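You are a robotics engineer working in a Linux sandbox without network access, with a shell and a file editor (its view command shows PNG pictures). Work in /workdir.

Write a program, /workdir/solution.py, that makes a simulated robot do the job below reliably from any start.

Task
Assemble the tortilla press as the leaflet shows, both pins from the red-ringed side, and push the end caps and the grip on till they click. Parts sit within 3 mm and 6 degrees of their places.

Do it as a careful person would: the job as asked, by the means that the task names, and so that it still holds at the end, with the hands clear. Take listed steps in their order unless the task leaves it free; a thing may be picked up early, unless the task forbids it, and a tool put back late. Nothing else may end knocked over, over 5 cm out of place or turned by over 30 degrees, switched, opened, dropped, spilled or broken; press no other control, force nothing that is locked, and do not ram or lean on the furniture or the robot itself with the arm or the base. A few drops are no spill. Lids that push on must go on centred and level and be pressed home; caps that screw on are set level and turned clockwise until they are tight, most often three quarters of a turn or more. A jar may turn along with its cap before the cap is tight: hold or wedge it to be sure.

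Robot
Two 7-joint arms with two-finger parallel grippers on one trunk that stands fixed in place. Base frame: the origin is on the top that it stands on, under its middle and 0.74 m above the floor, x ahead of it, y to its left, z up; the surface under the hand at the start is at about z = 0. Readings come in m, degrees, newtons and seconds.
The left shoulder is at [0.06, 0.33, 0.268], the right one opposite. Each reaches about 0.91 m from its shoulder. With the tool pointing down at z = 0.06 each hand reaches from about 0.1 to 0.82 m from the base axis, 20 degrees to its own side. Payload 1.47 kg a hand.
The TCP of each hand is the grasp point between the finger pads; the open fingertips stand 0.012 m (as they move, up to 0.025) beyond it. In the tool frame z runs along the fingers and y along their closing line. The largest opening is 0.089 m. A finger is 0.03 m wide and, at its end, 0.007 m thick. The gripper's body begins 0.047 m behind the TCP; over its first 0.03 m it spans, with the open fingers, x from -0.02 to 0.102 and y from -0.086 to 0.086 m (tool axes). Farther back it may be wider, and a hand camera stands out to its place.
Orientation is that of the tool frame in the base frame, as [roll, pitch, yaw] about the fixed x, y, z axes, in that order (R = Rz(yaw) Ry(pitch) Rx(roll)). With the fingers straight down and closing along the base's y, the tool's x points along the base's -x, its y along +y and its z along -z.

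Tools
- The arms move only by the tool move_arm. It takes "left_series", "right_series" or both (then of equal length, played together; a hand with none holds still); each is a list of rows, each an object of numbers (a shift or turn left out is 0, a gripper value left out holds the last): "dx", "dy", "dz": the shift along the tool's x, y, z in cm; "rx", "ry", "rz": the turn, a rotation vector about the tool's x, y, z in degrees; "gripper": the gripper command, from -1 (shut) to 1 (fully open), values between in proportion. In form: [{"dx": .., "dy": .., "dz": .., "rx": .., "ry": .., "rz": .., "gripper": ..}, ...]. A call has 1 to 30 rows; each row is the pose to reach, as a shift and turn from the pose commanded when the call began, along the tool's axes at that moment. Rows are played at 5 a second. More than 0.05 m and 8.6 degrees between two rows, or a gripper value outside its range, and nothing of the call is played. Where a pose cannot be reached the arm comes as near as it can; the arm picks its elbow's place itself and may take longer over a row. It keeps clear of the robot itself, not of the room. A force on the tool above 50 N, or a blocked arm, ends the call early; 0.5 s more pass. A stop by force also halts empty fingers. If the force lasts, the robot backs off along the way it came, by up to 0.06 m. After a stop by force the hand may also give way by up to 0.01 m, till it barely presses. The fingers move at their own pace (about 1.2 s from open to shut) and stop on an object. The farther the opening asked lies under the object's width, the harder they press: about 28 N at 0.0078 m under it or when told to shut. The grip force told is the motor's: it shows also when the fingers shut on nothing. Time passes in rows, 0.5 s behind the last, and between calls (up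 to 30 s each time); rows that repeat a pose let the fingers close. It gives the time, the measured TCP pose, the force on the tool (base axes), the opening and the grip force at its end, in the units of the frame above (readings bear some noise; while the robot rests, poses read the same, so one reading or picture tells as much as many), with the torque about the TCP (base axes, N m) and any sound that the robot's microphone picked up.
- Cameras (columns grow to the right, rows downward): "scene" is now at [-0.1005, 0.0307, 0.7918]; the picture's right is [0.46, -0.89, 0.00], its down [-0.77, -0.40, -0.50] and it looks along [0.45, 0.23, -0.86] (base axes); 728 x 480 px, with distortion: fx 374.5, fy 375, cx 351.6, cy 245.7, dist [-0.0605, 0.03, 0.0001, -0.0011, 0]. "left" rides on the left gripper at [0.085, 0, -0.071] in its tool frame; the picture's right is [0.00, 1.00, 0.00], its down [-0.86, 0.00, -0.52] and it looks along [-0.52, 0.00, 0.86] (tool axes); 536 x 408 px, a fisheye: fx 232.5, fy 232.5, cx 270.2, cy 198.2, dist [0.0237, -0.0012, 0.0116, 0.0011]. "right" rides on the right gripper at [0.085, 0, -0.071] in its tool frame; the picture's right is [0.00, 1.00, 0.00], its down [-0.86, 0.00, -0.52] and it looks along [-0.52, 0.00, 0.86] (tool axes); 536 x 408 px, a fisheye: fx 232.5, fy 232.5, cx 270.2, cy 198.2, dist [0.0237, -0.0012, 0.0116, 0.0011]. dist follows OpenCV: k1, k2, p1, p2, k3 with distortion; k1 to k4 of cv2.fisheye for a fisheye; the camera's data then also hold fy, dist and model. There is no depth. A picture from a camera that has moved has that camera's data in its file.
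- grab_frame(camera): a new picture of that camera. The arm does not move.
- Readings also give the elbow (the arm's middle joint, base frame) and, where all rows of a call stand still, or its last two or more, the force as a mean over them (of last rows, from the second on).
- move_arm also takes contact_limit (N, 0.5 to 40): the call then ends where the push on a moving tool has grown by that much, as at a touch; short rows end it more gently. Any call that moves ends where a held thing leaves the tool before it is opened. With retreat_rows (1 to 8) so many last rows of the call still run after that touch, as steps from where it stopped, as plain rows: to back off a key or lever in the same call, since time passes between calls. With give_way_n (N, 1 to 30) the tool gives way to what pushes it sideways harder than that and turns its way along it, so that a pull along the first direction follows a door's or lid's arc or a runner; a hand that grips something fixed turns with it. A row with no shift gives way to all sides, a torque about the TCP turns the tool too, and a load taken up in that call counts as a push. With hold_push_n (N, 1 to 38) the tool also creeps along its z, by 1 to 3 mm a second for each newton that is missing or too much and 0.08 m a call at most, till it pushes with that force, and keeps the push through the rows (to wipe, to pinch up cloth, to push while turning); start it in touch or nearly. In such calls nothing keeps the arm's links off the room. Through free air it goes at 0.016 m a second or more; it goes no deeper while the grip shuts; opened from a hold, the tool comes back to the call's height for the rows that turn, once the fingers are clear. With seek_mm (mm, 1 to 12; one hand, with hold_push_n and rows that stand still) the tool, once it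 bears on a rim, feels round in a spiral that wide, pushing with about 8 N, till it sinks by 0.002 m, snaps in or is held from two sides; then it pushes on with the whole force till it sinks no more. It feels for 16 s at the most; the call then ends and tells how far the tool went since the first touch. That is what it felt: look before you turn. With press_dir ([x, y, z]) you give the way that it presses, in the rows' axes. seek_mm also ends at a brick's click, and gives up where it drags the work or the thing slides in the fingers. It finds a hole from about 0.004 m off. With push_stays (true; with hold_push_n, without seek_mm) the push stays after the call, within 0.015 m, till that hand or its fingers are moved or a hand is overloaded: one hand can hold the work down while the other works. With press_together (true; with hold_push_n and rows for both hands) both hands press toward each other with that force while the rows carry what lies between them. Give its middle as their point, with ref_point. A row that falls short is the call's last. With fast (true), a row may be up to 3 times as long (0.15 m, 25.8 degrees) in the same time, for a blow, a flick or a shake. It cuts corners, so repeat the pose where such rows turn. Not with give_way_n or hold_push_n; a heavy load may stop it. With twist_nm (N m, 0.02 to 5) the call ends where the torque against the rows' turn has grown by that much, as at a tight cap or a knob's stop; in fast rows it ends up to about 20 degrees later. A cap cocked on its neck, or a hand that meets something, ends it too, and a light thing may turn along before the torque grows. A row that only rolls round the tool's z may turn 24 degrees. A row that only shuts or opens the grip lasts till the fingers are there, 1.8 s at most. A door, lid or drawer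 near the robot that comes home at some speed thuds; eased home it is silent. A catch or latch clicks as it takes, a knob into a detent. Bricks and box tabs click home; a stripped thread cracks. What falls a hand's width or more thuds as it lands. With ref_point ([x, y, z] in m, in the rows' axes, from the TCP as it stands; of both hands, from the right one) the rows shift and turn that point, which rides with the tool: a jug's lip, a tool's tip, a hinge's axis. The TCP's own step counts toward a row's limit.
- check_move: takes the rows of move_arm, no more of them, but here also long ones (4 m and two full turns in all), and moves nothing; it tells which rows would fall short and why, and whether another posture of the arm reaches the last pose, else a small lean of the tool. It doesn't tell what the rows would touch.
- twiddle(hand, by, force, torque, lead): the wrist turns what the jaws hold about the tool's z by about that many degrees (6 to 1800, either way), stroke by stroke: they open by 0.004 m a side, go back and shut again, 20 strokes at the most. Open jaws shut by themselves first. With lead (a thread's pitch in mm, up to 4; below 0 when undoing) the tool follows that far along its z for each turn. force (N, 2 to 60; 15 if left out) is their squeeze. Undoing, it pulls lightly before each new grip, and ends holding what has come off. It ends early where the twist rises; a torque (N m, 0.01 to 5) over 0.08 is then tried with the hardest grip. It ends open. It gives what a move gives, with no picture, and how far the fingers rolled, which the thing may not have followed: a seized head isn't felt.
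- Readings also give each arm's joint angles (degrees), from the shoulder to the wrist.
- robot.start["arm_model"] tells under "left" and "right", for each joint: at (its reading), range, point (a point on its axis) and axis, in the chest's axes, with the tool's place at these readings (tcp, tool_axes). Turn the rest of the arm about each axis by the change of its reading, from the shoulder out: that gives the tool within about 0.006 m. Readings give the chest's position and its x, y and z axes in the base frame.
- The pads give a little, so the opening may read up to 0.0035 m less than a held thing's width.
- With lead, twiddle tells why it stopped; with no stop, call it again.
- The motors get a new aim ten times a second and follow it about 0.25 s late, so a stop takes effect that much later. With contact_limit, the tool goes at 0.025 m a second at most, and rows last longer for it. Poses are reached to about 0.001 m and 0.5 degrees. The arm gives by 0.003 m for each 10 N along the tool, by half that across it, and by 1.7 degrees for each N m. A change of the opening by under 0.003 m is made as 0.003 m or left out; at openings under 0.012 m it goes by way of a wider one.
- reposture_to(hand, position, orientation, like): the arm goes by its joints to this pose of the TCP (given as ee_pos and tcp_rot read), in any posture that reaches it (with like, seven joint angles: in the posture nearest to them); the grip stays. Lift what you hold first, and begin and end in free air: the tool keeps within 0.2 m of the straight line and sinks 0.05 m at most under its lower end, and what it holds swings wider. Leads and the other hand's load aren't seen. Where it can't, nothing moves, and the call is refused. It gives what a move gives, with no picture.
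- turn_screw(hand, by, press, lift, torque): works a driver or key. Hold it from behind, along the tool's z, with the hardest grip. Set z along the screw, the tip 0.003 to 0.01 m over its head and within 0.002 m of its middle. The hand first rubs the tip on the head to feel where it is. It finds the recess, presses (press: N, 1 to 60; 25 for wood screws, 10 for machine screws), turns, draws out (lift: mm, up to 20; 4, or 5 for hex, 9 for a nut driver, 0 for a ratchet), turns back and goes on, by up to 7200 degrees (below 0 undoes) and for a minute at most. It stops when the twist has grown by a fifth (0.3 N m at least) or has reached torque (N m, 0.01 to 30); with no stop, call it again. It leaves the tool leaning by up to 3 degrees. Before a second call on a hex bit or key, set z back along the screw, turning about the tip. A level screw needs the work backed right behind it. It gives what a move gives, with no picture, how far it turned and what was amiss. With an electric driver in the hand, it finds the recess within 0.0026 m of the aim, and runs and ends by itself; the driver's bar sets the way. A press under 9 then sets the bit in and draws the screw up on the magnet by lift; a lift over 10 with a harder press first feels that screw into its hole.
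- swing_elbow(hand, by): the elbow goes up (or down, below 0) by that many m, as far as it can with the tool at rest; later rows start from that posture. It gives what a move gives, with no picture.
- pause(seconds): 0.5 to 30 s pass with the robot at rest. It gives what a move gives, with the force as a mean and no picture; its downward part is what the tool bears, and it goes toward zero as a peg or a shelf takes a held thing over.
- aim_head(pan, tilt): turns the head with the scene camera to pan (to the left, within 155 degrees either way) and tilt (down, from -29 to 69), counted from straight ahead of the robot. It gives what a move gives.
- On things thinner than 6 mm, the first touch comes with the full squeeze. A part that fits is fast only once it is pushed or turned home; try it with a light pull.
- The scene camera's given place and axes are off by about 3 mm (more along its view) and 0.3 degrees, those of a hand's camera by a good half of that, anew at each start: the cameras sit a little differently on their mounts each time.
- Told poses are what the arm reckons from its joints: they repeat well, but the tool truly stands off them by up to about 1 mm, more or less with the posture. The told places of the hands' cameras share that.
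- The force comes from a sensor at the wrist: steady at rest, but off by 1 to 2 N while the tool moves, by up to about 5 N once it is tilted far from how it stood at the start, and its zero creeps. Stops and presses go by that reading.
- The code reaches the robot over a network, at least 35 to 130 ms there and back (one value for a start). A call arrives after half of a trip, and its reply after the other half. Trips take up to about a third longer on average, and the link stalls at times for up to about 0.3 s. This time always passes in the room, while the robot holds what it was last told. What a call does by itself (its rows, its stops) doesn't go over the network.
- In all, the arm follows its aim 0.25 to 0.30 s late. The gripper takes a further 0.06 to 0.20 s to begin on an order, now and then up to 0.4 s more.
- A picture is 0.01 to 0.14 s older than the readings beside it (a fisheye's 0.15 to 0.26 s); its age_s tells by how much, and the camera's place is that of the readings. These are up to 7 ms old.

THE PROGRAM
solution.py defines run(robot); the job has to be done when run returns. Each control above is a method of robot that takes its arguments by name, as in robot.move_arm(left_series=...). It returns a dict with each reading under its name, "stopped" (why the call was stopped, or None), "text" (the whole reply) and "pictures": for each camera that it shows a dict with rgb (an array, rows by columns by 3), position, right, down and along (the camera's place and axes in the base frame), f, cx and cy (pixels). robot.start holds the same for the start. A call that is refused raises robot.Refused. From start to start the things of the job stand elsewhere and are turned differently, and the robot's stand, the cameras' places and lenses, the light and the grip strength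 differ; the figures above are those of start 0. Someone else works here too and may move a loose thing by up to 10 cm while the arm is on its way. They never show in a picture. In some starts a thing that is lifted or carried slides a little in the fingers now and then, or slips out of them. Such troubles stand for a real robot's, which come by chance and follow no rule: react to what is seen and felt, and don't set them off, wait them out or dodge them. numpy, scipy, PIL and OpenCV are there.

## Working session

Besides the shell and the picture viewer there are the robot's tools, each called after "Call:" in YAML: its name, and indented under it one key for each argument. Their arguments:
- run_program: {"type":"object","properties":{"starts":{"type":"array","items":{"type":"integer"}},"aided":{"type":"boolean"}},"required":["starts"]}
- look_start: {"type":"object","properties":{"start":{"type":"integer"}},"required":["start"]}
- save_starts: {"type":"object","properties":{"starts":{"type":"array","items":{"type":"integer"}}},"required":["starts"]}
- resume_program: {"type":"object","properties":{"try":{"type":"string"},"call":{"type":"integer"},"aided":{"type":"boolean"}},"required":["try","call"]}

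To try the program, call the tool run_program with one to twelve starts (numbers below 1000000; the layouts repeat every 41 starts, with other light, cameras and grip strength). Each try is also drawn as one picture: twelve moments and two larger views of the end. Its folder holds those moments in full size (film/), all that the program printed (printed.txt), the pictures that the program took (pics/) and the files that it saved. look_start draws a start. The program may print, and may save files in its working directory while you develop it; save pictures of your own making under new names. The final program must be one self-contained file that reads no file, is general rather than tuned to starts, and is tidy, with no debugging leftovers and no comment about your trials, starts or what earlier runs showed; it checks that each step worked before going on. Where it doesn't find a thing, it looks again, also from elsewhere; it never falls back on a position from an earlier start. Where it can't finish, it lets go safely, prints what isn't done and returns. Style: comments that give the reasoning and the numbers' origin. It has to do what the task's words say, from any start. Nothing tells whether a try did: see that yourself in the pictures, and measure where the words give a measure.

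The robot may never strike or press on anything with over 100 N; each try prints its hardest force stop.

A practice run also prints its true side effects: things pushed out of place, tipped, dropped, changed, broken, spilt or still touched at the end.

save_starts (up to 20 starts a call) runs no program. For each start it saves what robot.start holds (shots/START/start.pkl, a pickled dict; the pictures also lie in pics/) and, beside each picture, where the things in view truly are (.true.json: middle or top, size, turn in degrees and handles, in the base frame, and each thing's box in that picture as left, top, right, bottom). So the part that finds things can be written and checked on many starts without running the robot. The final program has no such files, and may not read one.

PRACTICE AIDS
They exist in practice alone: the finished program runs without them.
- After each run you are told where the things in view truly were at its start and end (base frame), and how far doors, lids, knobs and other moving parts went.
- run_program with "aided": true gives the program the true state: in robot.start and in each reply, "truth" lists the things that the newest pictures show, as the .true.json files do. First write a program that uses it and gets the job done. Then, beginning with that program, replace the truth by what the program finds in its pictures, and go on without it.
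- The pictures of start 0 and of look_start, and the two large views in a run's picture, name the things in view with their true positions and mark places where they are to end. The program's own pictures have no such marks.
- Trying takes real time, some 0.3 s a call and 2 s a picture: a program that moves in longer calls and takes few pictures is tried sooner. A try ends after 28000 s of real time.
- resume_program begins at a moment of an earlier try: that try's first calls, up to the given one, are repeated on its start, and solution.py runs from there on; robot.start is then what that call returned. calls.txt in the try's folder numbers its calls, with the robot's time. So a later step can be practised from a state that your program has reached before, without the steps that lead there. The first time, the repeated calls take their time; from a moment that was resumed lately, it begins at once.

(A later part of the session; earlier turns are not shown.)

```bash
cd /workdir && cat src/j_sight.py; cat tools/rep.py; cat tools/recorder.py
```

```text
# ----------------------------------------------------------------------------
# Looking: finding the things, and measuring them again before each use
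# ----------------------------------------------------------------------------

# The share of a thing's edges that must show where they should: to find it, and to know it again.
# Plain parts show nearly all of theirs; on the base, metal often stands against metal.
FOUND = {BASES: 0.45, PLATES: 0.6, LINERS: 0.75, LEVERS: 0.6, GRIPS: 0.75, PINS: 0.6, CAPS: 0.75}
KNOWN = {BASES: 0.5, PLATES: 0.6, LINERS: 0.7, LEVERS: 0.4, GRIPS: 0.7, PINS: 0.6, CAPS: 0.78}


class Sight:
    def __init__(self, link, room, arms):
        self.link, self.room, self.arms = link, room, arms
        self.mounts = {side: np.eye(4) for side in arms}
        self.finger_views = {side: [] for side in arms}

    def picture(self, camera, data):
        """A picture with its camera's true place, and with the robot's own body masked out."""
        picture = Picture(data)
        if camera in self.arms:
            self.arms[camera].pose = picture.frame @ inv(CAMERA)
            self.calibrate(self.arms[camera], data)
            picture.frame = picture.frame @ self.mounts[camera]
        for arm in self.arms.values():
            middles, radii = arm.posture.balls()
            first = -6 if arm.side == camera else 0
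            picture.cover_balls(middles[0, first:], radii[first:])
            picture.cover(apply(shift(*SHOULDER[arm.side][:2]), solid.corners) for solid in COLUMN.solids)
            if arm.side == camera:
                picture.cover(apply(arm.pose, piece) for piece in hand_outline(arm.opening))
        picture.cover(solid.corners for solid in POLE.solids)
        return picture

    def calibrate(self, arm, data):
        """The cameras sit up to 3 mm off on their mounts. The open fingers show by how much."""
        views, nominal = self.finger_views[arm.side], pose(CAMERA[:3, 3])
        if arm.opening > OPEN - 0.5 * MM and len(views) < 5:
            views.append(Picture(data, CAMERA))
            seen = Fit(FINGER_EDGES, nominal, views, (2, 2, 2, 0.17, 0.17, 0.17), 16).pose
            self.mounts[arm.side] = inv(CAMERA) @ nominal @ inv(seen) @ CAMERA

    def look(self, camera):
        return self.picture(camera, self.link.call("grab_frame", camera=camera)["pictures"][camera])

    def look_round(self):
        pictures = []
        for pan in (-45, 0, 45):
            self.link.call("aim_head", pan=pan, tilt=60)
            pictures.append(self.look("scene"))
        return pictures

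    def view(self, points, normal, height):
        """Takes a free hand to where its camera sees the most of a face at these points, and looks."""
        options, aim = [], points.mean(0) * (1, 1, 0) + height * UP
        offsets = np.linspace(-1, 1, 5) * (0.08 + height)
        poses = np.array([upright(aim + (x, y, 0), yaw) for x in offsets for y in offsets for yaw in range(0, 360, 30)])
        for side, arm in self.arms.items():
            if arm.gripping:
                continue
            lens, posture, gain = copy.copy(self.finger_views[side][0]), Posture(side, poses), []
            lens.cover(hand_outline(OPEN))
            for T in poses:
                lens.frame = T @ CAMERA
                gain.append(np.mean(np.sqrt(lens.density(points, normal)) * lens.shows(lens.project(points), border=40)))
            cost = (self.room.strain(side, poses, OPEN) + np.abs(posture.roll - arm.posture.roll[0]) / 400
                    + np.linalg.norm(poses[:, :3, 3] - arm.pose[:3, 3], axis=1) - 25 * (height + 0.07) * np.array(gain))
            if arm.other.gripping:
                cost[apart(posture.balls(), arm.other.posture.balls())[:, 0] < 0.04] = np.inf
            options += [(c, side, T) for c, T, g in zip(cost, poses, gain) if np.isfinite(c) and g > 0]
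        for _ in range(4):
            if not options:
                break
            _, side, T = min(options, key=lambda option: option[0])
            with contextlib.suppress(Mishap):
                self.arms[side].go(T, OPEN)
                return self.look(side)
            options = [option for option in options if option[1] != side or gap(option[2], T)[0] > 0.02]
        return None

    def fill_in(self, pictures):
        """Adds the hands' views of those stretches of the table that the pictures miss or show too small."""
        room, table = self.room, self.room.table
        screens = [(LEAFLET, room.leaflet.pose)]
        points = Plan([], table.frame, table.half, 0.01).points
        wanted = (room.distance(points, room.parts + [room.base, room.rest]) > 0.03) & (
            apply(inv(room.leaflet.pose), points)[..., 1] < 0)
        wanted &= np.min([np.linalg.norm((points - s)[..., :2], axis=-1) for s in SHOULDER.values()], 0) < 0.75
        for _ in range(5):
            # A cap needs some 6 pixels across to be noticed.
            wanted &= Plan(pictures, table.frame, table.half, 0.01, screens).density < 0.08
            unseen = ndimage.gaussian_filter(wanted.astype(float), 5)
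            if not ndimage.binary_erosion(wanted, np.ones((3, 3))).any():
                break
            near = wanted & (np.linalg.norm(points - points.reshape(-1, 3)[unseen.argmax()], axis=-1) < 0.15)
            pictures = pictures + list(filter(None, [self.view(points[near][::3], UP, 0.2)]))
            wanted &= ~near
        return pictures

    def survey(self):
        room = self.room
        pictures = [self.picture(camera, data) for camera, data in self.link.robot.start["pictures"].items()]
        pictures += self.look_round()
        room.table = Table(pictures)
        room.leaflet.put(find_leaflet(pictures, room.table).pose)
        room.table.face(room.leaflet.pose)
        missing = self.search([room.base] + room.parts, self.fill_in(pictures))
        for thing in missing:
            self.find(thing)
        pins = [part for part in room.parts if part.kind is PINS]
        if gap(pins[0].pose, pins[1].pose)[0] < 0.07:
            room.rest.put(flat(*(pins[0].pose + pins[1].pose)[:2, 3] / 2, yaw_of(pins[0].pose + pins[1].pose)))

    def watch_leaflet(self):
        """It is the one tall thing on the table, and somebody may have moved it."""
        leaflet = self.room.leaflet
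        self.link.call("aim_head", pan=heading(leaflet.pose[:3, 3] + (0.1, 0, 0)), tilt=55)
        picture = self.look("scene")
        fits = [Fit(LEAFLET, leaflet.pose @ shift(x, y), [picture], (10, 10, 0, 0, 0, 2), 8)
                for x, y in [(0, 0)] + list(itertools.product(np.linspace(-0.1, 0.1, 9), np.linspace(-0.1, 0.025, 6)))]
        best = max(fits, key=lambda fit: fit.score)
        if best.score > fits[0].score + 0.1:
            leaflet.put(best.pose)

    def screens(self, but):
        return [(t.shape, t.pose) for t in self.room.things if t not in but]

    def search(self, things, pictures, around=None):
        """Looks for things all over the table, or within 0.14 m of a point. Gives those not found."""
        room, missing = self.room, list(things)
        frame, half = room.table.frame, room.table.half + 0.05
        if around is not None:
            frame, half = shift(*around[:2]), (0.3, 0.3)
        # The large things go first, to be masked out for the small ones. The three discs look alike
        # from afar, so each disc goes to the thing whose edges it fits best.
        for kinds in ((BASES, PLATES, LINERS), (LEVERS,), (GRIPS,), (PINS,), (CAPS,)):
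            offers, unknown = [], missing + [t for t in room.parts if t.carrier in missing]
            for kind in kinds:
                if any(thing.kind is kind for thing in missing):
                    plan = Plan(pictures, frame @ shift(z=kind.level), half, screens=self.screens(unknown))
                    allowed = np.minimum(room.table.inside(plan.points),
                                         LEAFLET.distance(apply(inv(room.leaflet.pose), plan.points), 0.05)) > 0.02
                    if around is not None:
                        allowed &= np.linalg.norm((plan.points - around)[..., :2], axis=-1) < 0.14
                    offers += self.offers(kind, plan, allowed, pictures, self.screens(missing))
            taken = []
            for _, kind, T in sorted(offers, key=lambda offer: -offer[0]):
                thing = next((t for t in missing if t.kind is kind), None)
                if thing and all(np.linalg.norm(apply(T, kind.middle) - t.middle) > 0.6 * t.kind.size for t in taken):
                    thing.put(T)
                    thing.inspected = kind in (LINERS, PLATES)
                    missing.remove(thing)
                    taken.append(thing)
        return missing

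    def stances(self, kind, spot):
        """One view hardly tells a pin's height. It is on the rest, unless that is known to stand elsewhere."""
        rest = self.room.rest
        if kind is PINS and (rest.offset is None or np.linalg.norm(
                np.abs(apply(inv(rest.pose), spot))[:2] - (0.008, 0.029)) < 0.02):
            return [1]
        return range(len(kind.stances))

    def offers(self, kind, plan, allowed, pictures, screens):
        small = kind in (PINS, CAPS)
        for score, x, y, yaws in plan.matches(kind.shape, kind.middle, kind.colour, allowed, 3, 360 if small else 6):
            if score > 0.25:
                poses = [kind.lying(x, y, yaw, stance) for stance in self.stances(kind, (x, y, 0))
                         for yaw in (range(0, 360, 30) if small else [*yaws[:3], yaws[0] + 180])]
                best = max(pictures, key=lambda p: Edges(p, kind.shape, poses[0], 1, screens).weight.sum())
                fit = max((Fit(kind.shape, T, [best], (6, 6, 0, 0, 0, 10), 8, screens, level(T @ pose(kind.middle)))
                           for T in poses), key=lambda fit: fit.score)
                if fit.score > FOUND[kind]:
                    yield score * fit.score, kind, fit.pose

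    def find(self, thing, picture=None):
        """Finds a thing that isn't where it was: nearby first, then anywhere, from all sides."""
        if thing.offset is not None:
            around = thing.middle
            if picture and not self.search([thing], [picture], around):
                return
            picture = self.view(around + 0.06 * ring("z", (0, 0, 0), 0, 1, 8), UP, 0.2)
            if picture and not self.search([thing], [picture], around):
                return
        if self.search([thing], self.fill_in(self.look_round())):
            raise Mishap(f"the {thing.name} is nowhere to be seen")

    def track(self, thing, picture, tight, loose, pivot=None, guesses=()):
        """Measures a thing again. It is taken to be within `tight` of its last pose, unless it fits clearly
        better within `loose`: one view can't tell all freedoms apart. Guesses are tried if both fit badly.
        Tells whether it is there, or None if too little of its place shows."""
        screens, known = self.screens([thing]), KNOWN[thing.kind]
        pivot = level(thing.pose @ pose(thing.kind.middle)) if pivot is None else pivot
        best = Fit(thing.shape, thing.pose, [picture], tight, 6, screens, pivot)
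        if best.count < 12:
            return None
        for k, T in enumerate(itertools.chain([thing.pose], guesses)):
            fit = Fit(thing.shape, T, [picture], loose, 8 if k else 16, screens, pivot)
            if fit.score > best.score + (0.1 if k else 0.05) and fit.count > 0.5 * best.count:
                best = fit
            if best.score > known + 0.15:
                break
        if best.score > known:
            thing.put(best.pose, thing.carrier)
        return bool(best.score > known)

    def track_base(self, picture):
        """Once the plate hides most of the base, what lies on it helps to find it again."""
        base = self.room.base
        riders = self.room.press[1:]

        def guesses():
            yield Fit(BASE, base.pose, [picture], (8, 8, 0, 0, 0, 4), 16, self.screens(self.room.press),
                      riders=[(part.shape, part.offset) for part in riders]).pose

        found = self.track(base, picture, (1.5, 1.5, 0.3, 0, 0, 0.5), (8, 8, 0.3, 0, 0, 4), guesses=guesses())
        # It stands on the table; its measured height only takes up the camera's own error.
        base.put(flat(*base.pose[:2, 3], yaw_of(base.pose), np.clip(base.pose[2, 3], -0.8 * MM, 0.8 * MM)))
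        return found

    def track_load(self, arm, picture):
        """The jaws centre a part and square it, but between them its weight may make it sink and tip.
        A pin's or a cap's tipping hardly shows from above, so it is only believed on strong evidence."""
        part = arm.load
        pads = level(arm.pose @ shift(z=fingertip(arm.opening) - 0.008))
        guesses = (pads @ shift(z=-sunk * MM) @ turn("y", tipped) @ inv(pads) @ part.pose
                   for tipped in (0, 7, -7, 14, -14, 22, -22, 32) for sunk in (0, 6, 12))
        # Flat flanks lie truer in the pads than a picture can tell.
        askew = 0 if part.kind in (PLATES, LINERS) else 0.5
        return self.track(part, picture, (0.4, 0.3, 0.7, 0, 0.5, askew),
                          (1, 0.5, 6, 0, 1.5 if part.kind in (PINS, CAPS) else 6, 2 * askew), pads, guesses)

    def hole(self, picture, T):
        """How much darker the middle of the end face at T is than its rim; None if it doesn't show."""
        inner, outer = (apply(T, np.vstack([ring("x", (0, 0, 0), 0, r, 12) for r in radii]) * MM)
                        for radii in ((1, 2.5), (7, 8)))
        if T[:3, 0] @ unit(picture.frame[:3, 3] - T[:3, 3]) < 0.35 or not picture.shows(picture.project(outer)).all():
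            return None
        inner, outer = (np.median(picture.sample(picture.tones, picture.project(p))[:, 0]) for p in (inner, outer))
        return 1 - (inner + 3) / (outer + 3)

    def roundness(self, picture, T):
        """How much the tone varies across the lever where its spigot would be: on the flat bar it doesn't."""
        points = [[(x, y, 5.5) for x in range(-3, 4)] for y in range(-222, -181, 5)]
        tones = picture.sample(picture.tones, picture.project(apply(T, np.array(points) * MM)))
        return np.median(np.linalg.norm(tones.std(1), axis=-1)) / (tones[..., 0].mean() + 20)

    def open_end(self, part, picture):
        """Caps and the grip are alike at both ends but for the hole, and a cap is about as long as it is thick.
        So each end is looked at in turn, till the hole shows: its middle is 0.4 to 0.8 darker than its rim."""
        def refit(T):
            return Fit(part.shape, T, [picture], (2, 2, 0, 0, 0, 4), 8, self.screens([part])).pose

        ends = [refit(part.kind.turned(part.pose, a)) for a in ((0, 180, 90, 270) if part.kind is CAPS else (0, 180))]
        darkness = [self.hole(picture, T) for T in ends]
        for k, T in enumerate(ends):
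            if darkness[k] is None and max(d or 0 for d in darkness) < 0.45:
                picture = self.view(T[None, :3, 3], T[:3, 0], 0.07)
                if picture:
                    ends[k] = refit(T)
                    darkness[k] = self.hole(picture, ends[k])
        return ends[int(np.argmax([0.25 if d is None else d for d in darkness]))]

    def inspect(self, part):
        """A close look, which also tells which end is which."""
        for _ in range(3):
            picture = self.view(apply(part.pose, part.shape.hull), UP, 0.06 + 0.4 * np.ptp(part.shape.hull, axis=0).max())
            before = part.middle
            if picture is None or self.search([part], [picture], before):
                self.find(part)
                picture = None
            elif np.linalg.norm(part.middle - before) < 0.03:
                break
        if picture and part.kind in (CAPS, GRIPS):
            part.put(self.open_end(part, picture))
        elif picture and part.kind is LEVERS:
            part.put(max((part.pose, LEVERS.turned(part.pose, 180)), key=lambda T: self.roundness(picture, T)))
        part.inspected = True

def rep(p,a,b):
    p='/workdir/src/'+p.removesuffix('.py')+'.py' if '/' not in p else p
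    t=open(p).read(); assert t.count(a)==1,(p,a[:60],t.count(a)); open(p,'w').write(t.replace(a,b))

def between(p,a,b,new):
    p='/workdir/src/'+p.removesuffix('.py')+'.py' if '/' not in p else p
    t=open(p).read(); assert t.count(a)==1,(p,a,t.count(a)); i=t.index(a); j=t.index(b,i) if b else len(t); open(p,'w').write(t[:i]+new+t[j:])


# ---- development only ----
import pickle as _pickle, time as _time, traceback as _tb
_TRACE, _MISHAPS, _print = [], [], print
def print(*a, **k):
    line = " ".join(map(str, a)); _TRACE.append(line)
    if line.startswith("Mishap") and _JOB: _LOG.append(("note", {"n": _REC["n"], "text": line, "state": _state()}, {}))
    if line.startswith("Mishap"): _MISHAPS.append(line[8:].replace("the ", ""))
    if line.startswith("END"): _print("; ".join(f"{m} x{_MISHAPS.count(m)}" for m in dict.fromkeys(_MISHAPS))[:300])
    if line.startswith(("END", "Not done", "CRASH", "The ")): _print(line[:50 if line[0] == "N" else 150])
_LOG, _REC = [], {"truth": None, "n": 0, "t": 0}


_JOB = []
def _state():
    job = _JOB[0]; room = job.room
    return {"things": [(t.name, None if t.offset is None else t.pose, t.carrier and getattr(t.carrier, "side", "base"), t.inspected) for t in [room.leaflet, room.rest, room.base] + room.parts],
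            "table": room.table and (room.table.frame, room.table.half), "arms": {s: (a.pose, a.gripping) for s, a in job.arms.items()}, "mounts": dict(job.sight.mounts)}
_job_init = Job.__init__
def _job(self, robot):
    _job_init(self, robot); _JOB[:] = [self]
Job.__init__ = _job


class _Recorder:
    def __init__(self, robot):
        self._robot, self.start, self.Refused = robot, robot.start, robot.Refused
        _LOG.append(("start", {}, robot.start))

    def __getattr__(self, name):
        def call(**kw):
            try:
                reply = getattr(self._robot, name)(**kw)
            except self.Refused as e:
                _LOG.append((name, kw, {"refused": str(e)})); print("   REFUSED", name, e)
                raise
            _LOG.append((name, kw, reply)); _REC["n"] += 1
            _REC["t"] = reply.get("time_s", _REC["t"])
            odd = {k: str(v)[:150] for k, v in reply.items() if v and ("reach" in k or "short" in k or k in ("stopped", "heard"))}
            if name == "move_arm":
                side = "left" if "left_series" in kw else "right"
                if odd or "contact_limit" in kw:
                    print(f"   #{_REC['n']} t={_REC['t']} {side[0]} lim={kw.get('contact_limit')} F={reply[side+'_wrist_force']} w={reply[side+'_opening']}", " ".join("TOUCH" if "as was asked" in v else "LEFT" if "left the tool" in v else f"{k}={v}" for k, v in odd.items()))
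            elif name == "swing_elbow": print("   swing", kw, reply[kw["hand"] + "_joint angles"])
            return reply
        return call


def _show(T):
    return "(%.1f %.1f %.1f | %.1f %.1f %.1f)" % (*(T[:3, 3] * 1000), *Rotation.from_matrix(T[:3, :3]).as_euler("xyz", True))


def _trace(cls, name, after=None):
    inner = getattr(cls, name)
    def outer(self, *a, **k):
        label = " ".join(x.name if isinstance(x, Thing) else x.side if isinstance(x, Arm) else "" for x in a).strip()
        if after is None: print(f"#{_REC['n']} t={_REC['t']} {name} {label}")
        r = inner(self, *a, **k)
        if after is not None: after(self, r, *a)
        return r
    setattr(cls, name, outer)


_fits = []
_fit_init = Fit.__init__
def _fit(self, *a, **k):
    _fit_init(self, *a, **k); _fits.append(self); del _fits[4:-1]
Fit.__init__ = _fit
_track = Sight.track
def _track2(self, thing, picture, *a, **k):
    T = thing.pose; del _fits[:]; r = _track(self, thing, picture, *a, **k)
    _LOG.append(("track", {"name": thing.name, "n": _REC["n"], "before": T, "after": thing.pose, "frame": picture.frame, "held": isinstance(thing.carrier, Arm), "screens": [(t.name, t.pose) for t in self.room.things if t is not thing], "blind": np.packbits(picture.blind), "ok": r, "scores": [f.score for f in _fits], "hand": getattr(thing.carrier, "side", None) and thing.carrier.pose}, {}))
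    print(f"   #{_REC['n']} track {thing.name}{' held' if isinstance(thing.carrier, Arm) else ''} {r} {'/'.join('%.2f' % f.score for f in _fits)} n={_fits[-1].count:.0f} d={_show(inv(T) @ thing.pose)}")
    return r
Sight.track = _track2
def _searched(self, r, things, *a):
    print(f"   #{_REC['n']} search", "; ".join(t.name + (" MISSING" if t in r else _show(t.pose)) for t in things))
_trace(Sight, "search", _searched)
_trace(Sight, "hole", lambda self, r, *a: print("   hole", r) if r is not None else None)
_holds = Seat.holds
def _holds2(self, part):
    r = _holds(self, part); print("   seated", part.name, r, _show(inv(self.pose) @ part.offset)); return r
Seat.holds = _holds2
_trace(Job, "lower", lambda self, r, *a: print("   lowered to %.1f" % (r * 1000)))
_trace(Job, "slide", lambda self, r, *a: print("   short by %.1f" % (r * 1000)))
_pick = Job.pick
def _pick2(self, arm, part, G, *a):
    print(f"#{_REC['n']} t={_REC['t']} pick {part.name} {arm.side} lean {np.degrees(np.arccos(-G[2, 2])):.0f} at {_show(part.pose)}")
    return _pick(self, arm, part, G, *a)
Job.pick = _pick2
for _c, _ns in ((Job, "lay present click_cap make_reachable recover check"), (Sight, "find inspect")):
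    for _n in _ns.split():
        if hasattr(_c, _n): _trace(_c, _n)
_run = run


def run(robot):
    np.set_printoptions(precision=4, suppress=True, linewidth=200)
    t = _time.process_time()
    try:
        _run(_Recorder(robot))
    except Exception:
        print("CRASH", _tb.format_exc().splitlines()[-1]); print(_tb.format_exc())
    finally:
        print(f"END calls={_REC['n']} t={_REC['t']} cpu={_time.process_time() - t:.0f}")
        for _, _, r in _LOG:
            for d in (r.get("pictures") or {}).values():
                if not isinstance(d["rgb"], bytes): d["rgb"] = cv2.imencode(".png", np.ascontiguousarray(d["rgb"]))[1].tobytes()
        open("trace.txt", "w").write("\n".join(_TRACE) + "\n")
        with open("log.pkl", "wb") as f:
            _pickle.dump(_LOG, f)
```

```bash
cd /workdir && cat src/c_parts.py src/g_room.py src/h_arm.py
```

```text
# ----------------------------------------------------------------------------
# The parts (mm, measured by fitting these shapes to close pictures)
# The press's frame: origin on the table under the dish's middle, x to the red rings,
# y to the tall ears. Pins, caps and the grip have their x along their axis.
# ----------------------------------------------------------------------------

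HINGE = (0, -115, 38)       # middle of the plate's hinge
PIVOT = (0, 115, 61)        # middle of the lever's hinge


def mouths(centre, faces, radius):
    return [e for x, side in faces for e in mark(ring("x", centre, x, radius, 16), (side, 0, 0), True)]


def base_shape():
    solids = [lathe("z", (0, 0, 0), [(15.5, 88), (25.5, 88)], "metal", 72),
              box((-22, 22), (-124.8, 124.8), (11.5, 22), "metal")]
    arc = np.radians(np.linspace(12, 348, 60))
    marks = mark(np.c_[80.2 * np.cos(arc), 80.2 * np.sin(arc), np.full(60, 25.5)], (0, 0, 1))
    for centre, inner in ((HINGE, 13), (PIVOT, 7)):
        _, y, z = centre
        solids += [lathe("x", centre, [(-22, 9.7), (-21, 10.7), (-inner - 1, 10.7), (-inner, 9.7)], "metal"),
                   lathe("x", centre, [(inner, 9.7), (inner + 1, 10.7), (19, 10.7)], "metal"),
                   lathe("x", centre, [(19, 10.6), (21.7, 10.6), (22.7, 9.6)], "red")]
        solids += [box((s * inner, s * 22), (y - 9.7, y + 9.7), (22, z - 4.6), "metal") for s in (1, -1)]
        marks += mouths(centre, ((22.7, 1), (-22, -1), (inner, -1), (-inner, 1)), 6)
    return Shape(solids, marks, 2.0)


BASE = base_shape()
LINER = Shape([lathe("z", (0, 0, 0), [(0, 79.6), (3, 79.6)], "white", 72),
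               box((70, 93), (-13, 13), (0, 3), "white"),
               box((92.3, 112.1), (-12.8, 12.8), (0, 20.5), "white")], (), 2.0)
PLATE = Shape([lathe("z", (0, 0, 0), [(0, 83.8), (4, 83.8)], "metal", 72),
               box((-7, 7), (-44.4, 59.3), (4, 25), "metal"),
               box((-11.3, 11.3), (-109, -70.2), (2.5, 14.6), "metal"),
               lathe("x", (0, -114.6, 11.5), [(-11.3, 8.6), (-10.3, 9.6), (10.3, 9.6), (11.3, 8.6)], "metal")],
              (), 2.0)
# The bar's end at the eye is the one crisp edge across the lever, so it counts three times.
LEVER = Shape([box((-5.7, 5.7), (-173.8, -5.3), (-7.5, 7.5), "metal"),
               lathe("x", (0, 0, 0), [(-5.7, 7.4), (-4.9, 8.2), (4.9, 8.2), (5.7, 7.4)], "bright"),
               lathe("y", (0, 0, 0), [(-234, 3.5), (-229.5, 5.5), (-173.8, 5.5)], "metal")],
              mouths((0, 0, 0), ((5.7, 1), (-5.7, -1)), 5) + 2 * mark([(-5, -5.3, 7.5), (5, -5.3, 7.5)], UP), 2.0)
PIN = Shape([lathe("x", (0, 0, 0), [(0, 10), (16, 10), (17, 9)], "red"),
             lathe("x", (0, 0, 0), [(-60, 1.2), (-54, 3.7), (0, 3.7)], "bright")], (), 1.5)
CAP = Shape([lathe("x", (0, 0, 0), [(-18, 8.2), (-16, 10.2), (0, 10.2)], "black", 24, False)], (), 1.0)
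GRIP = Shape([lathe("x", (0, 0, 0), [(-74.8, 7.3), (-68.5, 11.2), (0, 11.2)], "black", 24, False)], (), 1.5)

# The leaflet leans back on a stand; its origin is under its middle, with y pointing away from its face.
LEAFLET = Shape([Solid([[(x, -96.5, 0), (x, 96.5, 0), (x, 40, 265), (x, 36, 265)] for x in (-210, 210)], "white")],
                (), 6.0)


# ----------------------------------------------------------------------------
# The things, how they are gripped, and the room that they leave for the arms
# ----------------------------------------------------------------------------

class Mishap(Exception):
    """A step went wrong in a way that another attempt may put right."""


def grasps(point, yaws, leans, depth, width):
    """Tool poses in a part's frame (mm), with the camera towards each of the yaws.

    The 30 mm wide pads reach `depth` below the point and, at the height of the part's flank,
    15 mm ahead of it, however they lean. That keeps them off the table and off the ears."""
    result = []
    for yaw, lean in itertools.product(yaws, leans):
        leaning, angle, rise = upright((0, 0, 0), 0, lean), np.radians(abs(lean)), depth + 4.5
        corner = apply(leaning, (np.copysign(15, lean), 0, fingertip(width * MM) / MM))
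        ahead = rise * np.tan(angle) if lean >= 0 else min(rise / np.tan(angle), 30 * np.cos(angle))
        tcp = np.array([15 - ahead, 0, -depth]) - corner
        result.append(pose(np.array(point) * MM) @ turn("z", yaw) @ pose(tcp * MM) @ leaning)
    return result


class Kind:
    """A sort of part. `stances` are the ways it lies, first that on the bare table; `level` is the height
    of its outline and `width` what the jaws read on it. With the `fitting` grasps the camera sees the end
    that has to go in; the `other` ones only serve to lay it somewhere handier."""

    def __init__(self, name, shape, colour=NOT_WOOD, stances=(np.eye(4),), level=0, width=0, fitting=(), other=()):
        self.name, self.shape, self.colour, self.stances = name, shape, colour, stances
        self.level, self.width = level * MM, width * MM
        self.fitting, self.grasps = list(fitting), list(fitting) + list(other)
        self.opening = self.width + 14 * MM
        # The middle of what shows in its colour, about which it is turned in a search.
        shown = np.vstack([s.corners for s in shape.solids if colour != RED or s.tone == "red"])
        self.middle = (shown.min(0) + shown.max(0)) / 2 * (1, 1, 0)
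        self.size = np.ptp(shown, axis=0)[:2].min()

    def lying(self, x, y, yaw, stance=0):
        T = self.stances[stance]
        return flat(x, y, yaw) @ moved(T, -apply(T, self.middle) * (1, 1, 0))

    def turned(self, T, degrees):
        """T turned round on the spot."""
        spot = pose(apply(T, self.middle))
        return spot @ turn("z", degrees) @ inv(spot) @ T


FORWARD, LEANS = (0, 12, 24, 35), (0, 12, -12, 24, -24, 35, -35)
BASES = Kind("base", BASE, level=24)
LINERS = Kind("liner", LINER, NOT_WOOD, [shift()], 3, 26, grasps((102, 0, 13), [180], LEANS, 8, 26),
              grasps((102, 0, 13), [0], LEANS, 8, 26))
# The plate weighs 5 N, so it is gripped over its centre of mass, 8 mm towards the lug.
PLATES = Kind("plate", PLATE, NOT_WOOD, [shift()], 4, 15.9, grasps((0, -8, 15), [-90, 90], LEANS, 8, 16))
LEVERS = Kind("lever", LEVER, NOT_WOOD, [shift(z=0.008)], 10, 12,
              grasps((0, -80, 0), [90], (0, 12, -12, 24, 35), 5, 12),
              [G for y in (-80, -130) for G in grasps((0, y, 0), [90, -90], FORWARD, 5, 12)])
# A pin lies level on its rest; on the table its tip sinks.
PINS = Kind("pin", PIN, RED, [shift(z=0.01) @ turn("y", -6.6), shift(z=0.0195)], 16, 19.3,
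            grasps((17.5, 0, 0), [180], LEANS, 13, 20) + grasps((17.5, 0, 0), [180], FORWARD, 7.5, 20),
            grasps((9, 0, 0), [0], FORWARD, 7.5, 20))
CAPS = Kind("cap", CAP, BLACK, [shift(z=0.01)], 10, 19.6, grasps((-17.5, 0, 0), [0], FORWARD, 7.5, 21),
            grasps((-9, 0, 0), [0, 90, 180, -90], FORWARD, 7.5, 21))
GRIPS = Kind("grip", GRIP, BLACK, [shift(z=0.011)], 11, 22, grasps((-50, 0, 0), [0], (0, 12, -12, 24), 8, 21),
             grasps((-37, 0, 0), [0, 180], FORWARD, 8, 21))
LEAFLETS = Kind("leaflet", LEAFLET)
# The wooden rest under the pins, from the middle between their heads.
RESTS = Kind("pin rest", Shape([box((-53, -3), (-50, 50), (0, 22), "wood")], (), 10))


class Thing:
    """Something on the table, or riding on a carrier: a hand, or the base."""

    def __init__(self, kind, T=None):
        self.kind, self.name, self.shape = kind, kind.name, kind.shape
        self.carrier, self.offset = None, T
        self.inspected, self.home = False, None

    @property
    def pose(self):
        return self.offset if self.carrier is None else self.carrier.pose @ self.offset

    @property
    def middle(self):
        return apply(self.pose, self.kind.middle)

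    def put(self, T, carrier=None):
        self.carrier, self.offset = carrier, T if carrier is None else inv(carrier.pose) @ T


def ramp(value, enough):
    """0 where there is enough, rising to 1 where there is nothing."""
    return np.clip(1 - value / enough, 0, None) ** 2


class Room:
    BESIDE = 0.22       # what stands beside the table (a stove) may be this high

    def __init__(self):
        self.table, self.missed = None, {side: [] for side in SHOULDER}
        self.leaflet, self.rest, self.base = Thing(LEAFLETS), Thing(RESTS), Thing(BASES)
        self.parts = [Thing(kind) for kind in (LINERS, PLATES, LEVERS, GRIPS, PINS, PINS, CAPS, CAPS)]

    @property
    def things(self):
        return [t for t in [self.leaflet, self.rest, self.base] + self.parts if t.offset is not None]

    @property
    def press(self):
        return [self.base] + [part for part in self.parts if part.carrier is self.base]

    @property
    def standing(self):
        return [t for t in self.things if t.carrier in (None, self.base)]

    @contextlib.contextmanager
    def supposing(self):
        """Things that are moved in thought within this go back afterwards."""
        states = [(thing, thing.carrier, thing.offset) for thing in self.things]
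        try:
            yield
        finally:
            for thing, carrier, offset in states:
                thing.carrier, thing.offset = carrier, offset

    def distance(self, points, but=()):
        """How far points on the table are from its edge, the robot's feet and the things on it."""
        fixed = [(COLUMN, shift(*shoulder[:2])) for shoulder in SHOULDER.values()] + [(POLE, np.eye(4))]
        fixed += [(t.shape, t.pose) for t in self.standing if t not in but]
        return np.min([self.table.inside(points)] + [s.distance(apply(inv(T), points), 0.06) for s, T in fixed], 0)

    def clearance(self, posture, touching=(), load=None):
        """Per pose, the narrowest gap round the arm. Fingers may come close to the table and to the
        `touching` things."""
        middles, radii = posture.balls()
        if load is not None:
            hull = apply(load.offset, load.shape.hull) @ posture.poses[:, :3, :3].transpose(0, 2, 1)
            middles = np.concatenate([hull + posture.poses[:, None, :3, 3], middles], 1)
            radii = np.r_[np.zeros(hull.shape[1]), radii]
        tips = len(radii) - ARM_BALLS + FINGER_BALLS
        hand = len(radii) - ARM_BALLS + HAND_BALLS
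        gaps = middles[..., 2] - radii
        gaps[:, :tips][gaps[:, :tips] > 1.5 * MM] = np.inf
        beside = np.maximum(self.table.inside(middles[:, :hand]), middles[:, :hand, 2] - self.BESIDE)
        gaps[:, :hand] = np.minimum(gaps[:, :hand], beside - radii[:hand])
        gaps = np.minimum(gaps, self.table.from_wall(middles) - radii)
        # The robot keeps an arm 130 mm from the middle of the other's shoulder.
        for shoulder in SHOULDER.values():
            if shoulder is not posture.shoulder:
                gaps = np.minimum(gaps, np.linalg.norm(middles - shoulder, axis=-1) - radii - 0.127)
        solids = [(COLUMN, shift(*s[:2]), slice(hand if s is posture.shoulder else None)) for s in SHOULDER.values()]
        solids += [(POLE, np.eye(4), slice(None))]
        solids += [(t.shape, t.pose, slice(tips if t in touching else 0, None)) for t in self.standing]
        for shape, T, balls in solids:
            away = shape.distance(apply(inv(T), middles[:, balls]), radii[balls] + 0.03) - radii[balls]
            gaps[:, balls] = np.minimum(gaps[:, balls], away)
        return gaps.min(1)

    def strain(self, side, poses, opening, touching=()):
        """Per pose, how awkward it is: 0 if easy, about 1 at some limit, infinite beyond it."""
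        shape, poses = np.shape(poses)[:-2], np.reshape(poses, (-1, 4, 4))
        posture = Posture(side, poses, opening)
        slack, cost = posture.slack(), np.full(len(poses), np.inf)
        able = slack > 0
        if able.any():
            free = self.clearance(Posture(side, poses[able], opening), touching) - 3 * MM
            cost[able] = np.where(free > 0, ramp(free, 0.014), np.inf)
        # Where the arm has failed to get once, it is sent again only for want of another way.
        for T in self.missed[side]:
            cost += 4 * ((np.linalg.norm(poses[:, :3, 3] - T[:3, 3], axis=1) < 0.03)
                         & (np.sum(poses[:, :3, :3] * T[:3, :3], (1, 2)) > 1 + 2 * np.cos(np.radians(10))))
        # The last joint ends at 175 degrees; beyond it the elbow has to swing out.
        return (cost + ramp(slack, 0.03) + ramp(180 - np.abs(posture.roll), 25)).reshape(shape)


# ----------------------------------------------------------------------------
# Moving the arms
# ----------------------------------------------------------------------------

class Link:
    """The robot's calls and its latest readings."""

    def __init__(self, robot):
        self.robot, self.readings, self.heard = robot, dict(robot.start), ""

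    def call(self, name, **arguments):
        try:
            reply = getattr(self.robot, name)(**arguments)
        except self.robot.Refused as refusal:
            raise Mishap(f"{name} was refused: {refusal}") from None
        self.readings.update(reply)
        self.heard += reply.get("heard") or ""
        return reply


class Arm:
    """One arm. Rows count from the commanded pose, which is carried along in `pose`: readings are
    noisier than the arm's moves, so they only take over where a move didn't end as asked."""

    def __init__(self, link, room, side):
        self.link, self.room, self.side = link, room, side
        self.other = self.load = self.way_out = None
        self.gripping = False
        self.pose = self.measured

    def reading(self, name):
        return self.link.readings[f"{self.side}_{name}"]

    @property
    def measured(self):
        return pose(self.reading("ee_pos"), Rotation.from_euler("xyz", self.reading("tcp_rot"), True).as_matrix())

    @property
    def opening(self):
        return self.reading("opening")

    @property
    def push(self):
        return float(np.linalg.norm(self.reading("wrist_force")))

    @property
    def posture(self):
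        return Posture(self.side, self.pose, self.opening, self.reading("elbow"))

    def rows(self, poses, opening=None):
        rows = []
        for D in inv(self.pose) @ np.array(poses):
            values = np.r_[100 * D[:3, 3], np.degrees(rotvec(D))].tolist()
            rows.append(dict(zip(("dx", "dy", "dz", "rx", "ry", "rz"), values)))
            if opening is not None:
                rows[-1]["gripper"] = float(np.clip(2 * opening / OPEN - 1, -1, 1))
        return {f"{self.side}_series": rows}

    def follow(self, poses, opening=None, **options):
        """Plays the poses and tells whether the tool got to the last one."""
        for k in range(0, len(poses), 30):
            batch = poses[k:k + 30]
            reply = self.link.call("move_arm", **self.rows(batch, opening), **options)
            # Under load the arm gives by up to 0.6 mm and 0.1 degrees for each newton.
            distance, angle = gap(self.measured, batch[-1])
            arrived = not reply["stopped"] and distance < 0.006 + 0.6 * MM * self.push and angle < 3 + 0.1 * self.push
            self.pose = batch[-1] if arrived else self.measured
            if self.load and self.opening < self.load.kind.width - 5 * MM:
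                part, self.load, self.gripping = self.load, None, False
                part.put(part.kind.lying(*part.middle[:2], yaw_of(part.pose)))
                part.inspected = False
                raise Mishap(f"the {part.name} slipped out of the fingers")
            if not arrived:
                if not reply["stopped"]:
                    self.room.missed[self.side].append(poses[-1])
                return False
        return True

    def line(self, goal, step=0.02, **options):
        """Straight to the goal. Its repeat lets the arm, which lags, come to rest before a picture."""
        return self.follow(steps(self.pose, goal, step) + [goal], **options)

    def descend(self, goal, force):
        """Level to above the goal, then down to it, unless something is in the way."""
        above = moved(goal, max(self.pose[2, 3] - goal[2, 3] - 0.005, 0) * UP)
        poses = steps(self.pose, above, 0.005) + steps(above, goal, 0.005) + [goal]
        return self.follow(poses, contact_limit=force) or gap(self.pose, goal)[0] < 0.0025

    def lift(self, height):
        return self.line(moved(self.pose, height * UP))

    def draw_back(self):
        """Back to where a slide began. Tells whether the load came along freely."""
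        start, self.way_out = self.way_out, None
        return start is None or self.line(start, 0.004, contact_limit=10)

    def ease(self):
        """Gives way to what the hand pushes against, so that the arm doesn't spring when it lets go."""
        for _ in range(3):
            if self.push > 3:
                self.line(moved(self.pose, 0.5 * MM * np.array(self.reading("wrist_force"))), 0.004)

    def grip(self):
        self.follow([self.pose], 0)
        self.follow([self.pose])
        self.gripping = True
        return self.opening

    def release(self, opening):
        if self.load:
            self.load.put(self.load.pose)
        self.load, self.gripping, self.way_out = None, False, None
        self.follow([self.pose], opening)

    def polar(self, T, roll):
        """Radius, bearing and height from the arm's foot, and twist, lean and tilt. Moving evenly in these
        goes round the foot and winds the last joint the way that it can."""
        tilt, lean, yaw = Rotation.from_matrix((T @ turn("x", 180))[:3, :3]).as_euler("xyz", True)
        out = T[:2, 3] - SHOULDER[self.side][:2]
        return np.array([np.hypot(*out), heading(out), T[2, 3], roll + wrap(yaw - heading(out) - roll), lean, tilt])

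    def unpolar(self, radius, bearing, z, twist, lean=0, tilt=0):
        return flat(*SHOULDER[self.side][:2], bearing, z) @ upright((radius, 0, 0), twist, lean) @ turn("x", tilt)

    def route(self, goal, opening, avoid):
        """The shortest of some ways to the goal, at several heights and radii, that keeps its distance."""
        a = self.polar(self.pose, self.reading("joint angles")[6] * (1 if self.side == "left" else -1))
        b = self.polar(goal, Posture(self.side, goal).roll[0])
        if abs(a[3] + wrap(b[3] - a[3])) < 188:
            b[3] = a[3] + wrap(b[3] - a[3])
        best, poses = np.inf, None
        for rise, radius in itertools.product((None, 0, 0.04, 0.09, 0.15, 0.22), (None, 0.32, 0.45)):
            ups = [a.copy(), b.copy()]
            for up in ups:
                up[2] = up[2] if rise is None else max(a[2], b[2]) + rise
                if radius:
                    up[0], up[4] = radius, up[4] if self.load else 0
            way = [self.pose]
            for p, q in zip([a] + ups, ups + [b]):
                d = q - p
                length = np.linalg.norm((d[0], np.radians(d[1]) * max(p[0], q[0]), d[2]))
                count = int(np.ceil(max(length / 0.035, np.linalg.norm((d[1] + d[3], d[4], d[5])) / 7.5)))
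                way += [self.unpolar(*(p + d * (k + 1) / count)) for k in range(count)]
            if len(way) < best:
                cost = len(way) + self.risk(way, opening, avoid)
                if cost < best:
                    best, poses = cost, way[1:] + [goal]
        if poses is None:
            self.room.missed[self.side].append(goal)
            raise Mishap(f"the {self.side} arm has no free way")
        return poses

    def risk(self, way, opening, avoid):
        """A way should keep 25 mm off everything and 10 mm inside the reach, except near its ends."""
        posture = Posture(self.side, way, opening)
        free = self.room.clearance(posture, load=self.load)
        if avoid:
            free = np.minimum(free, apart(posture.balls(), self.other.posture.balls())[:, 0] - 0.02)
        risk, grown = 0, 0.01 * np.arange(len(way))
        for margin, wanted in ((free, 0.025), (posture.slack(), 0.01)):
            eased = np.minimum(margin[0] + grown, margin[-1] + grown[::-1])
            if (margin < np.minimum(eased - 0.012, 0.002)).any():
                return np.inf
            risk += 3000 * np.max(np.minimum(eased, wanted) - margin)
        return risk

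    def go(self, goal, opening=None, then=()):
        """Through free air to the goal. The other arm steps aside, also for the poses to come."""
        with contextlib.suppress(Mishap):
            self.unwind()
        width = self.opening if opening is None else max(opening, self.opening)
        poses = self.route(goal, width, self.other.gripping)
        swept = Posture(self.side, poses[::2] + [goal] + list(then), width).balls()
        if not self.other.gripping and apart(swept, self.other.posture.balls()).min() < 0.05:
            self.other.retire(swept, (0.26, 0.36), (0.16, 0.28))
        self.travel(poses, opening)

    def travel(self, poses, opening=None):
        if not self.follow(poses, opening):
            raise Mishap(f"the {self.side} hand didn't get where it should")
        # Turning the hand swings the elbow out, where the planning doesn't expect it.
        natural = Posture(self.side, self.pose)
        sunk = natural.elbow[0, 2] - self.reading("elbow")[2]
        if sunk > 0.04 and abs(natural.roll[0]) < 160:
            self.link.call("swing_elbow", hand=self.side, by=float(sunk))

    def retire(self, swept, radii, heights):
        """Goes to a free place nearby, at one of the radii and heights, away from what the other arm sweeps."""
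        twist = np.clip(self.posture.roll[0], -90, 90)
        places = np.array([self.unpolar(radius, bearing, z, twist)
                           for radius in radii for bearing in range(-135, 136, 15) for z in heights])
        free = apart(Posture(self.side, places, self.opening).balls(), swept).min(1)
        cost = (self.room.strain(self.side, places, self.opening) + 10 * ramp(free, 0.1)
                + np.linalg.norm(places[:, :3, 3] - self.pose[:3, 3], axis=1))
        for k in np.argsort(cost)[:min(12, np.isfinite(cost).sum())]:
            with contextlib.suppress(Mishap):
                return self.travel(self.route(places[k], self.opening, True))
        raise Mishap(f"the {self.side} arm can't make way")

    def unwind(self):
        """While the upper arm stands upright, joints 1 and 3 may turn against each other, and end up half
        a turn off, near their ends. There (389 mm out, 160 mm up) they can be turned back with the hand still."""
        if abs(self.reading("joint angles")[2]) > 100 and not self.gripping:
            self.retire(self.other.posture.balls(), [0.389], [0.16])
            self.link.call("swing_elbow", hand=self.side, by=0.2)
            first, _, third, *others = self.reading("joint angles")
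            self.link.call("reposture_to", hand=self.side, position=self.reading("ee_pos"),
                           orientation=self.reading("tcp_rot"), like=[wrap(first + third), 0, 0, *others])
            self.pose = self.measured
```

```bash
cd /workdir && cat src/i_plan.py
```

```text
# ----------------------------------------------------------------------------
# Planning: which hand and grasp for each step, and where the press has to stand for them
# ----------------------------------------------------------------------------

HOVER = 0.05 * UP       # above a grasp: the fingertips are then clear of all loose parts


class Seat:
    """Where a part belongs in the press's frame, and where it stands off before it goes in (mm)."""

    def __init__(self, kind, place, stand_off, yaw=0):
        self.kind, self.pose = kind, pose(np.array(place) * MM) @ turn("z", yaw)
        self.stand_off = np.array(stand_off) * MM
        # It arrives with its underside at 85 mm, clear of the tall ears' 72 mm.
        self.arrival = self.stand_off + UP * (0.085 - self.pose[2, 3] - self.stand_off[2] - kind.shape.low[2])

    def tipped(self, degrees):
        seat = copy.copy(self)
        seat.pose = self.pose @ turn("y", degrees)
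        return seat

    def outward(self, press):
        return press[:3, :3] @ self.stand_off

    def holds(self, part):
        """Whether the part is in the seat, with a margin for the measuring to the 3 mm and 6 degrees allowed."""
        off = apply(part.offset, self.kind.middle) - apply(self.pose, self.kind.middle)
        return np.hypot(*off[:2]) < 2.3 * MM and gap(part.offset, self.pose)[1] < 4

    def way(self, press):
        return np.array([press @ moved(self.pose, by) for by in (self.arrival, self.stand_off, 0 * UP, HOVER)])


LINER_SEAT = Seat(LINERS, (0, 0, 24), (0, 0, 10))
PLATE_SEAT = Seat(PLATES, (0, 0, 28), (0, 0, 26))
LEVER_SEAT = Seat(LEVERS, (0, 115, 62), (0, 0, 24))
GRIP_SEAT = Seat(GRIPS, (0, -59, 62), (0, -68, 0), 90)
PIN_SEATS = [Seat(PINS, np.add(hinge, (22.7, 0, 0.3)), (68, 0, 0)) for hinge in (HINGE, PIVOT)]
CAP_SEATS = [Seat(CAPS, np.add(hinge, (-23, 0, 0.3)), (-22, 0, 0)) for hinge in (HINGE, PIVOT)]
SEATS = [LINER_SEAT, PLATE_SEAT, LEVER_SEAT, GRIP_SEAT] + PIN_SEATS + CAP_SEATS

# Tool poses in the press's frame: the wide open jaws over a pin's head and its cap; the jaws on
# a tall ear, to hold the press; the jaws on the far tongue, to draw it along.
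SQUEEZES = [grasps(hinge, [90, -90], (0, 12, -12, 24, -24), 9, 83) for hinge in (HINGE, PIVOT)]
HOLDS = [G for x in (26, -26) for G in grasps(np.add(PIVOT, (x, 0, 0)), [0, 180], (0, 12, -12, 24), 8, 21)]
TOWS = grasps((0, 112, 19), [90, -90], [0], 7, 44)
HOLD_OPENING, TOW_OPENING = 0.035, 0.062


def leaning(poses):
    """A cost for the fingers' lean: upright grasps have the most pad on the part."""
    return 4 * (1 + np.asarray(poses)[..., 2, 2])


class Planner:
    def __init__(self, room):
        self.room = room

    def picking(self, side, part, grasps, places):
        """The cost of gripping the part, per place where it might lie and per grasp."""
        poses = np.reshape(places, (-1, 1, 4, 4)) @ np.array(grasps)
        strain = self.room.strain(side, [poses, pose(HOVER) @ poses], part.kind.opening,
                                  [part, self.room.rest] + (self.room.press if part.carrier else []))
        return strain.max(0) + leaning(grasps)

    def seating(self, side, seat):
        """The cost of bringing a part to its seat, per fitting grasp."""
        poses = seat.way(self.room.base.pose)[:, None] @ np.array(seat.kind.fitting)
        cost = self.room.strain(side, poses, seat.kind.opening, self.room.press).max(0)
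        if seat is GRIP_SEAT and np.isfinite(cost).any():
            cost += self.holding(side, poses[2]).min(1)
        return cost

    def working(self, side, tools, opening):
        """The cost of each of the tool poses at the press."""
        poses = self.room.base.pose @ np.array(tools)
        return self.room.strain(side, [poses, pose(HOVER) @ poses], opening, self.room.press).max(0) + leaning(tools)

    def holding(self, side, poses):
        """The cost of each hold for the other hand, per pose of this one."""
        other = OTHER[side]
        free = apart(Posture(side, poses, GRIPS.opening).balls(),
                     Posture(other, self.room.base.pose @ np.array(HOLDS), HOLD_OPENING).balls()) - 0.03
        return self.working(other, HOLDS, HOLD_OPENING) + np.where(free > 0, ramp(free, 0.04), np.inf)

    def direct(self, part, seat):
        """The ways to take the part straight to its seat, as (cost, side, grasp), the best first."""
        ways = []
        for side in SHOULDER:
            costs = self.picking(side, part, part.kind.fitting, part.pose)[0] + self.seating(side, seat)
            ways += [(cost, side, G) for cost, G in zip(costs, part.kind.fitting) if np.isfinite(cost)]
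        return sorted(ways, key=lambda way: way[0])

    def spots(self, part):
        """Free places on the table for the part, the nearest first."""
        table = self.room.table
        places = np.array([table.frame @ part.kind.lying(x, y, yaw)
                           for x in np.arange(-table.half[0], table.half[0], 0.05)
                           for y in np.arange(-table.half[1], table.half[1], 0.05) for yaw in range(0, 360, 45)])
        places = places[np.argsort(np.linalg.norm(places[:, :2, 3] - part.pose[:2, 3], axis=1))]
        for batch in np.array_split(places, 20):
            hulls = part.shape.hull @ batch[:, :3, :3].transpose(0, 2, 1) + batch[:, None, :3, 3]
            free = batch[self.room.distance(hulls, [part]).min(1) > 0.035]
            if len(free):
                yield free

    def resting_place(self, side, part):
        """Where to put the load down: where it came from, or else nearby."""
        G = [inv(part.offset)]
        if part.home is not None and self.picking(side, part, G, pose(0.004 * UP) @ part.home).min() < 4:
            return part.home
        for places in self.spots(part):
            costs = self.picking(side, part, G, pose(0.006 * UP) @ places)[:, 0]
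            if costs.min() < leaning(part.offset) + 0.5:
                return places[costs.argmin()]
        raise Mishap(f"there is no room to lay the {part.name} down")

    def lay_aside(self, part, seat, holds):
        """Where to lay the part with one of the holds (cost, side, grasp), so that it can go
        straight to its seat from there. Gives (cost, side, grasp, place), or None."""
        seating, best = {side: self.seating(side, seat) for side in SHOULDER}, (np.inf,)
        for rank, places in enumerate(self.spots(part)):
            if best[0] < 0.1 * rank + min(hold[0] for hold in holds) + min(map(min, seating.values())) + 0.2:
                break
            onward = np.min([(self.picking(side, part, part.kind.fitting, places) + seating[side]).min(1)
                             for side in SHOULDER], 0)
            places, onward = places[np.isfinite(onward)], onward[np.isfinite(onward)]
            for cost, side, G in holds if len(places) else ():
                costs = cost + 0.1 * rank + onward + self.picking(side, part, [G], places)[:, 0]
                if costs.min() < best[0]:
                    best = costs.min(), side, G, places[costs.argmin()]
        return best if np.isfinite(best[0]) else None

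    def holds(self, part):
        """All the ways to lift the part, as (cost, side, grasp), the best first."""
        ways = [(cost, side, G) for side in SHOULDER
                for cost, G in zip(self.picking(side, part, part.kind.grasps, part.pose)[0], part.kind.grasps)]
        return sorted((way for way in ways if np.isfinite(way[0])), key=lambda way: way[0])

    def remaining(self, place, pickings, limit):
        """The cost of the steps from the first pin on, with the press at that place."""
        room, total = self.room, 0
        with room.supposing():
            room.base.put(place)
            for k in (4, 6, 2, 5, 7, 3):
                part, seat = room.parts[k], SEATS[k]
                total += min((self.seating(side, seat) + pickings[part, side]).min() for side in SHOULDER)
                part.put(place @ seat.pose, room.base)
                if part.kind is CAPS:
                    total += min(self.working(side, SQUEEZES[k - 6], OPEN).min() for side in SHOULDER)
                if total > limit:
                    return np.inf
        return total

    def work_place(self):
        """If the arms can't do the rest well where the press stands: the side, the tool pose
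        on the press and the press's poses on the way to a better place. Else None."""
        start = self.room.base.pose
        # A part that can't go straight to its seat has to be laid down between. A pin could roll away then.
        pickings = {(part, side): np.minimum(self.picking(side, part, part.kind.fitting, part.pose)[0],
                                             4 if part.kind is PINS else 0.5)
                    for part in self.room.parts[2:] for side in SHOULDER}
        best, way = self.remaining(start, pickings, np.inf), None
        moves = [(2 + 6 * np.hypot(x, y) + abs(yaw) / 60, moved(start @ turn("z", yaw), (x, y, 0)))
                 for x in np.arange(-0.2, 0.21, 0.04) for y in np.arange(-0.28, 0.29, 0.04)
                 for yaw in range(-90, 91, 15)]
        for cost, goal in sorted(moves, key=lambda move: move[0]):
            if cost >= best:
                break
            if not self.stands_free([goal]):
                continue
            cost += self.remaining(goal, pickings, best - cost)
            if cost < best:
                strain, *tow = self.tow(goal)
                if cost + strain < best:
                    best, way = cost + strain, tow
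        return way

    def stands_free(self, places):
        hull = np.vstack([apply(inv(self.room.base.pose) @ t.pose, t.shape.hull[::2]) for t in self.room.press])
        return self.room.distance(np.array([apply(T, hull) for T in places]), self.room.press).min() > 0.012

    def tow(self, goal):
        """Drawn by its far tongue, the press turns about a point 40 mm to the other side of its middle,
        like a cart. So it is turned, moved along its y and turned again; the jaws then bear no twist."""
        base, start, axle = self.room.base, self.room.base.pose, shift(0, -0.04, 0)
        a, b = start @ axle, goal @ axle
        course = wrap(2 * (heading(b[:2, 3] - a[:2, 3]) - heading(a[:2, 1]))) / 2 if gap(a, b)[0] > 0.01 else 0
        stations = [a, a @ turn("z", course), pose(b[:3, 3], (a @ turn("z", course))[:3, :3]), b]
        places = [start] + [T @ inv(axle) for A, B in zip(stations, stations[1:]) for T in steps(A, B, 0.01, 4)]
        best = np.inf, None, None, places
        if self.stands_free(places[3::2]):
            for side, G in itertools.product(SHOULDER, TOWS):
                poses = np.array(places) @ G
                with self.room.supposing():
                    base.put(shift(0, 0, -1))
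                    cost = self.room.strain(side, [poses, pose(HOVER) @ poses], TOW_OPENING).max()
                if cost < best[0] and np.ptp(Posture(side, poses).roll) < 180:
                    best = cost, side, G, places
        return best
```

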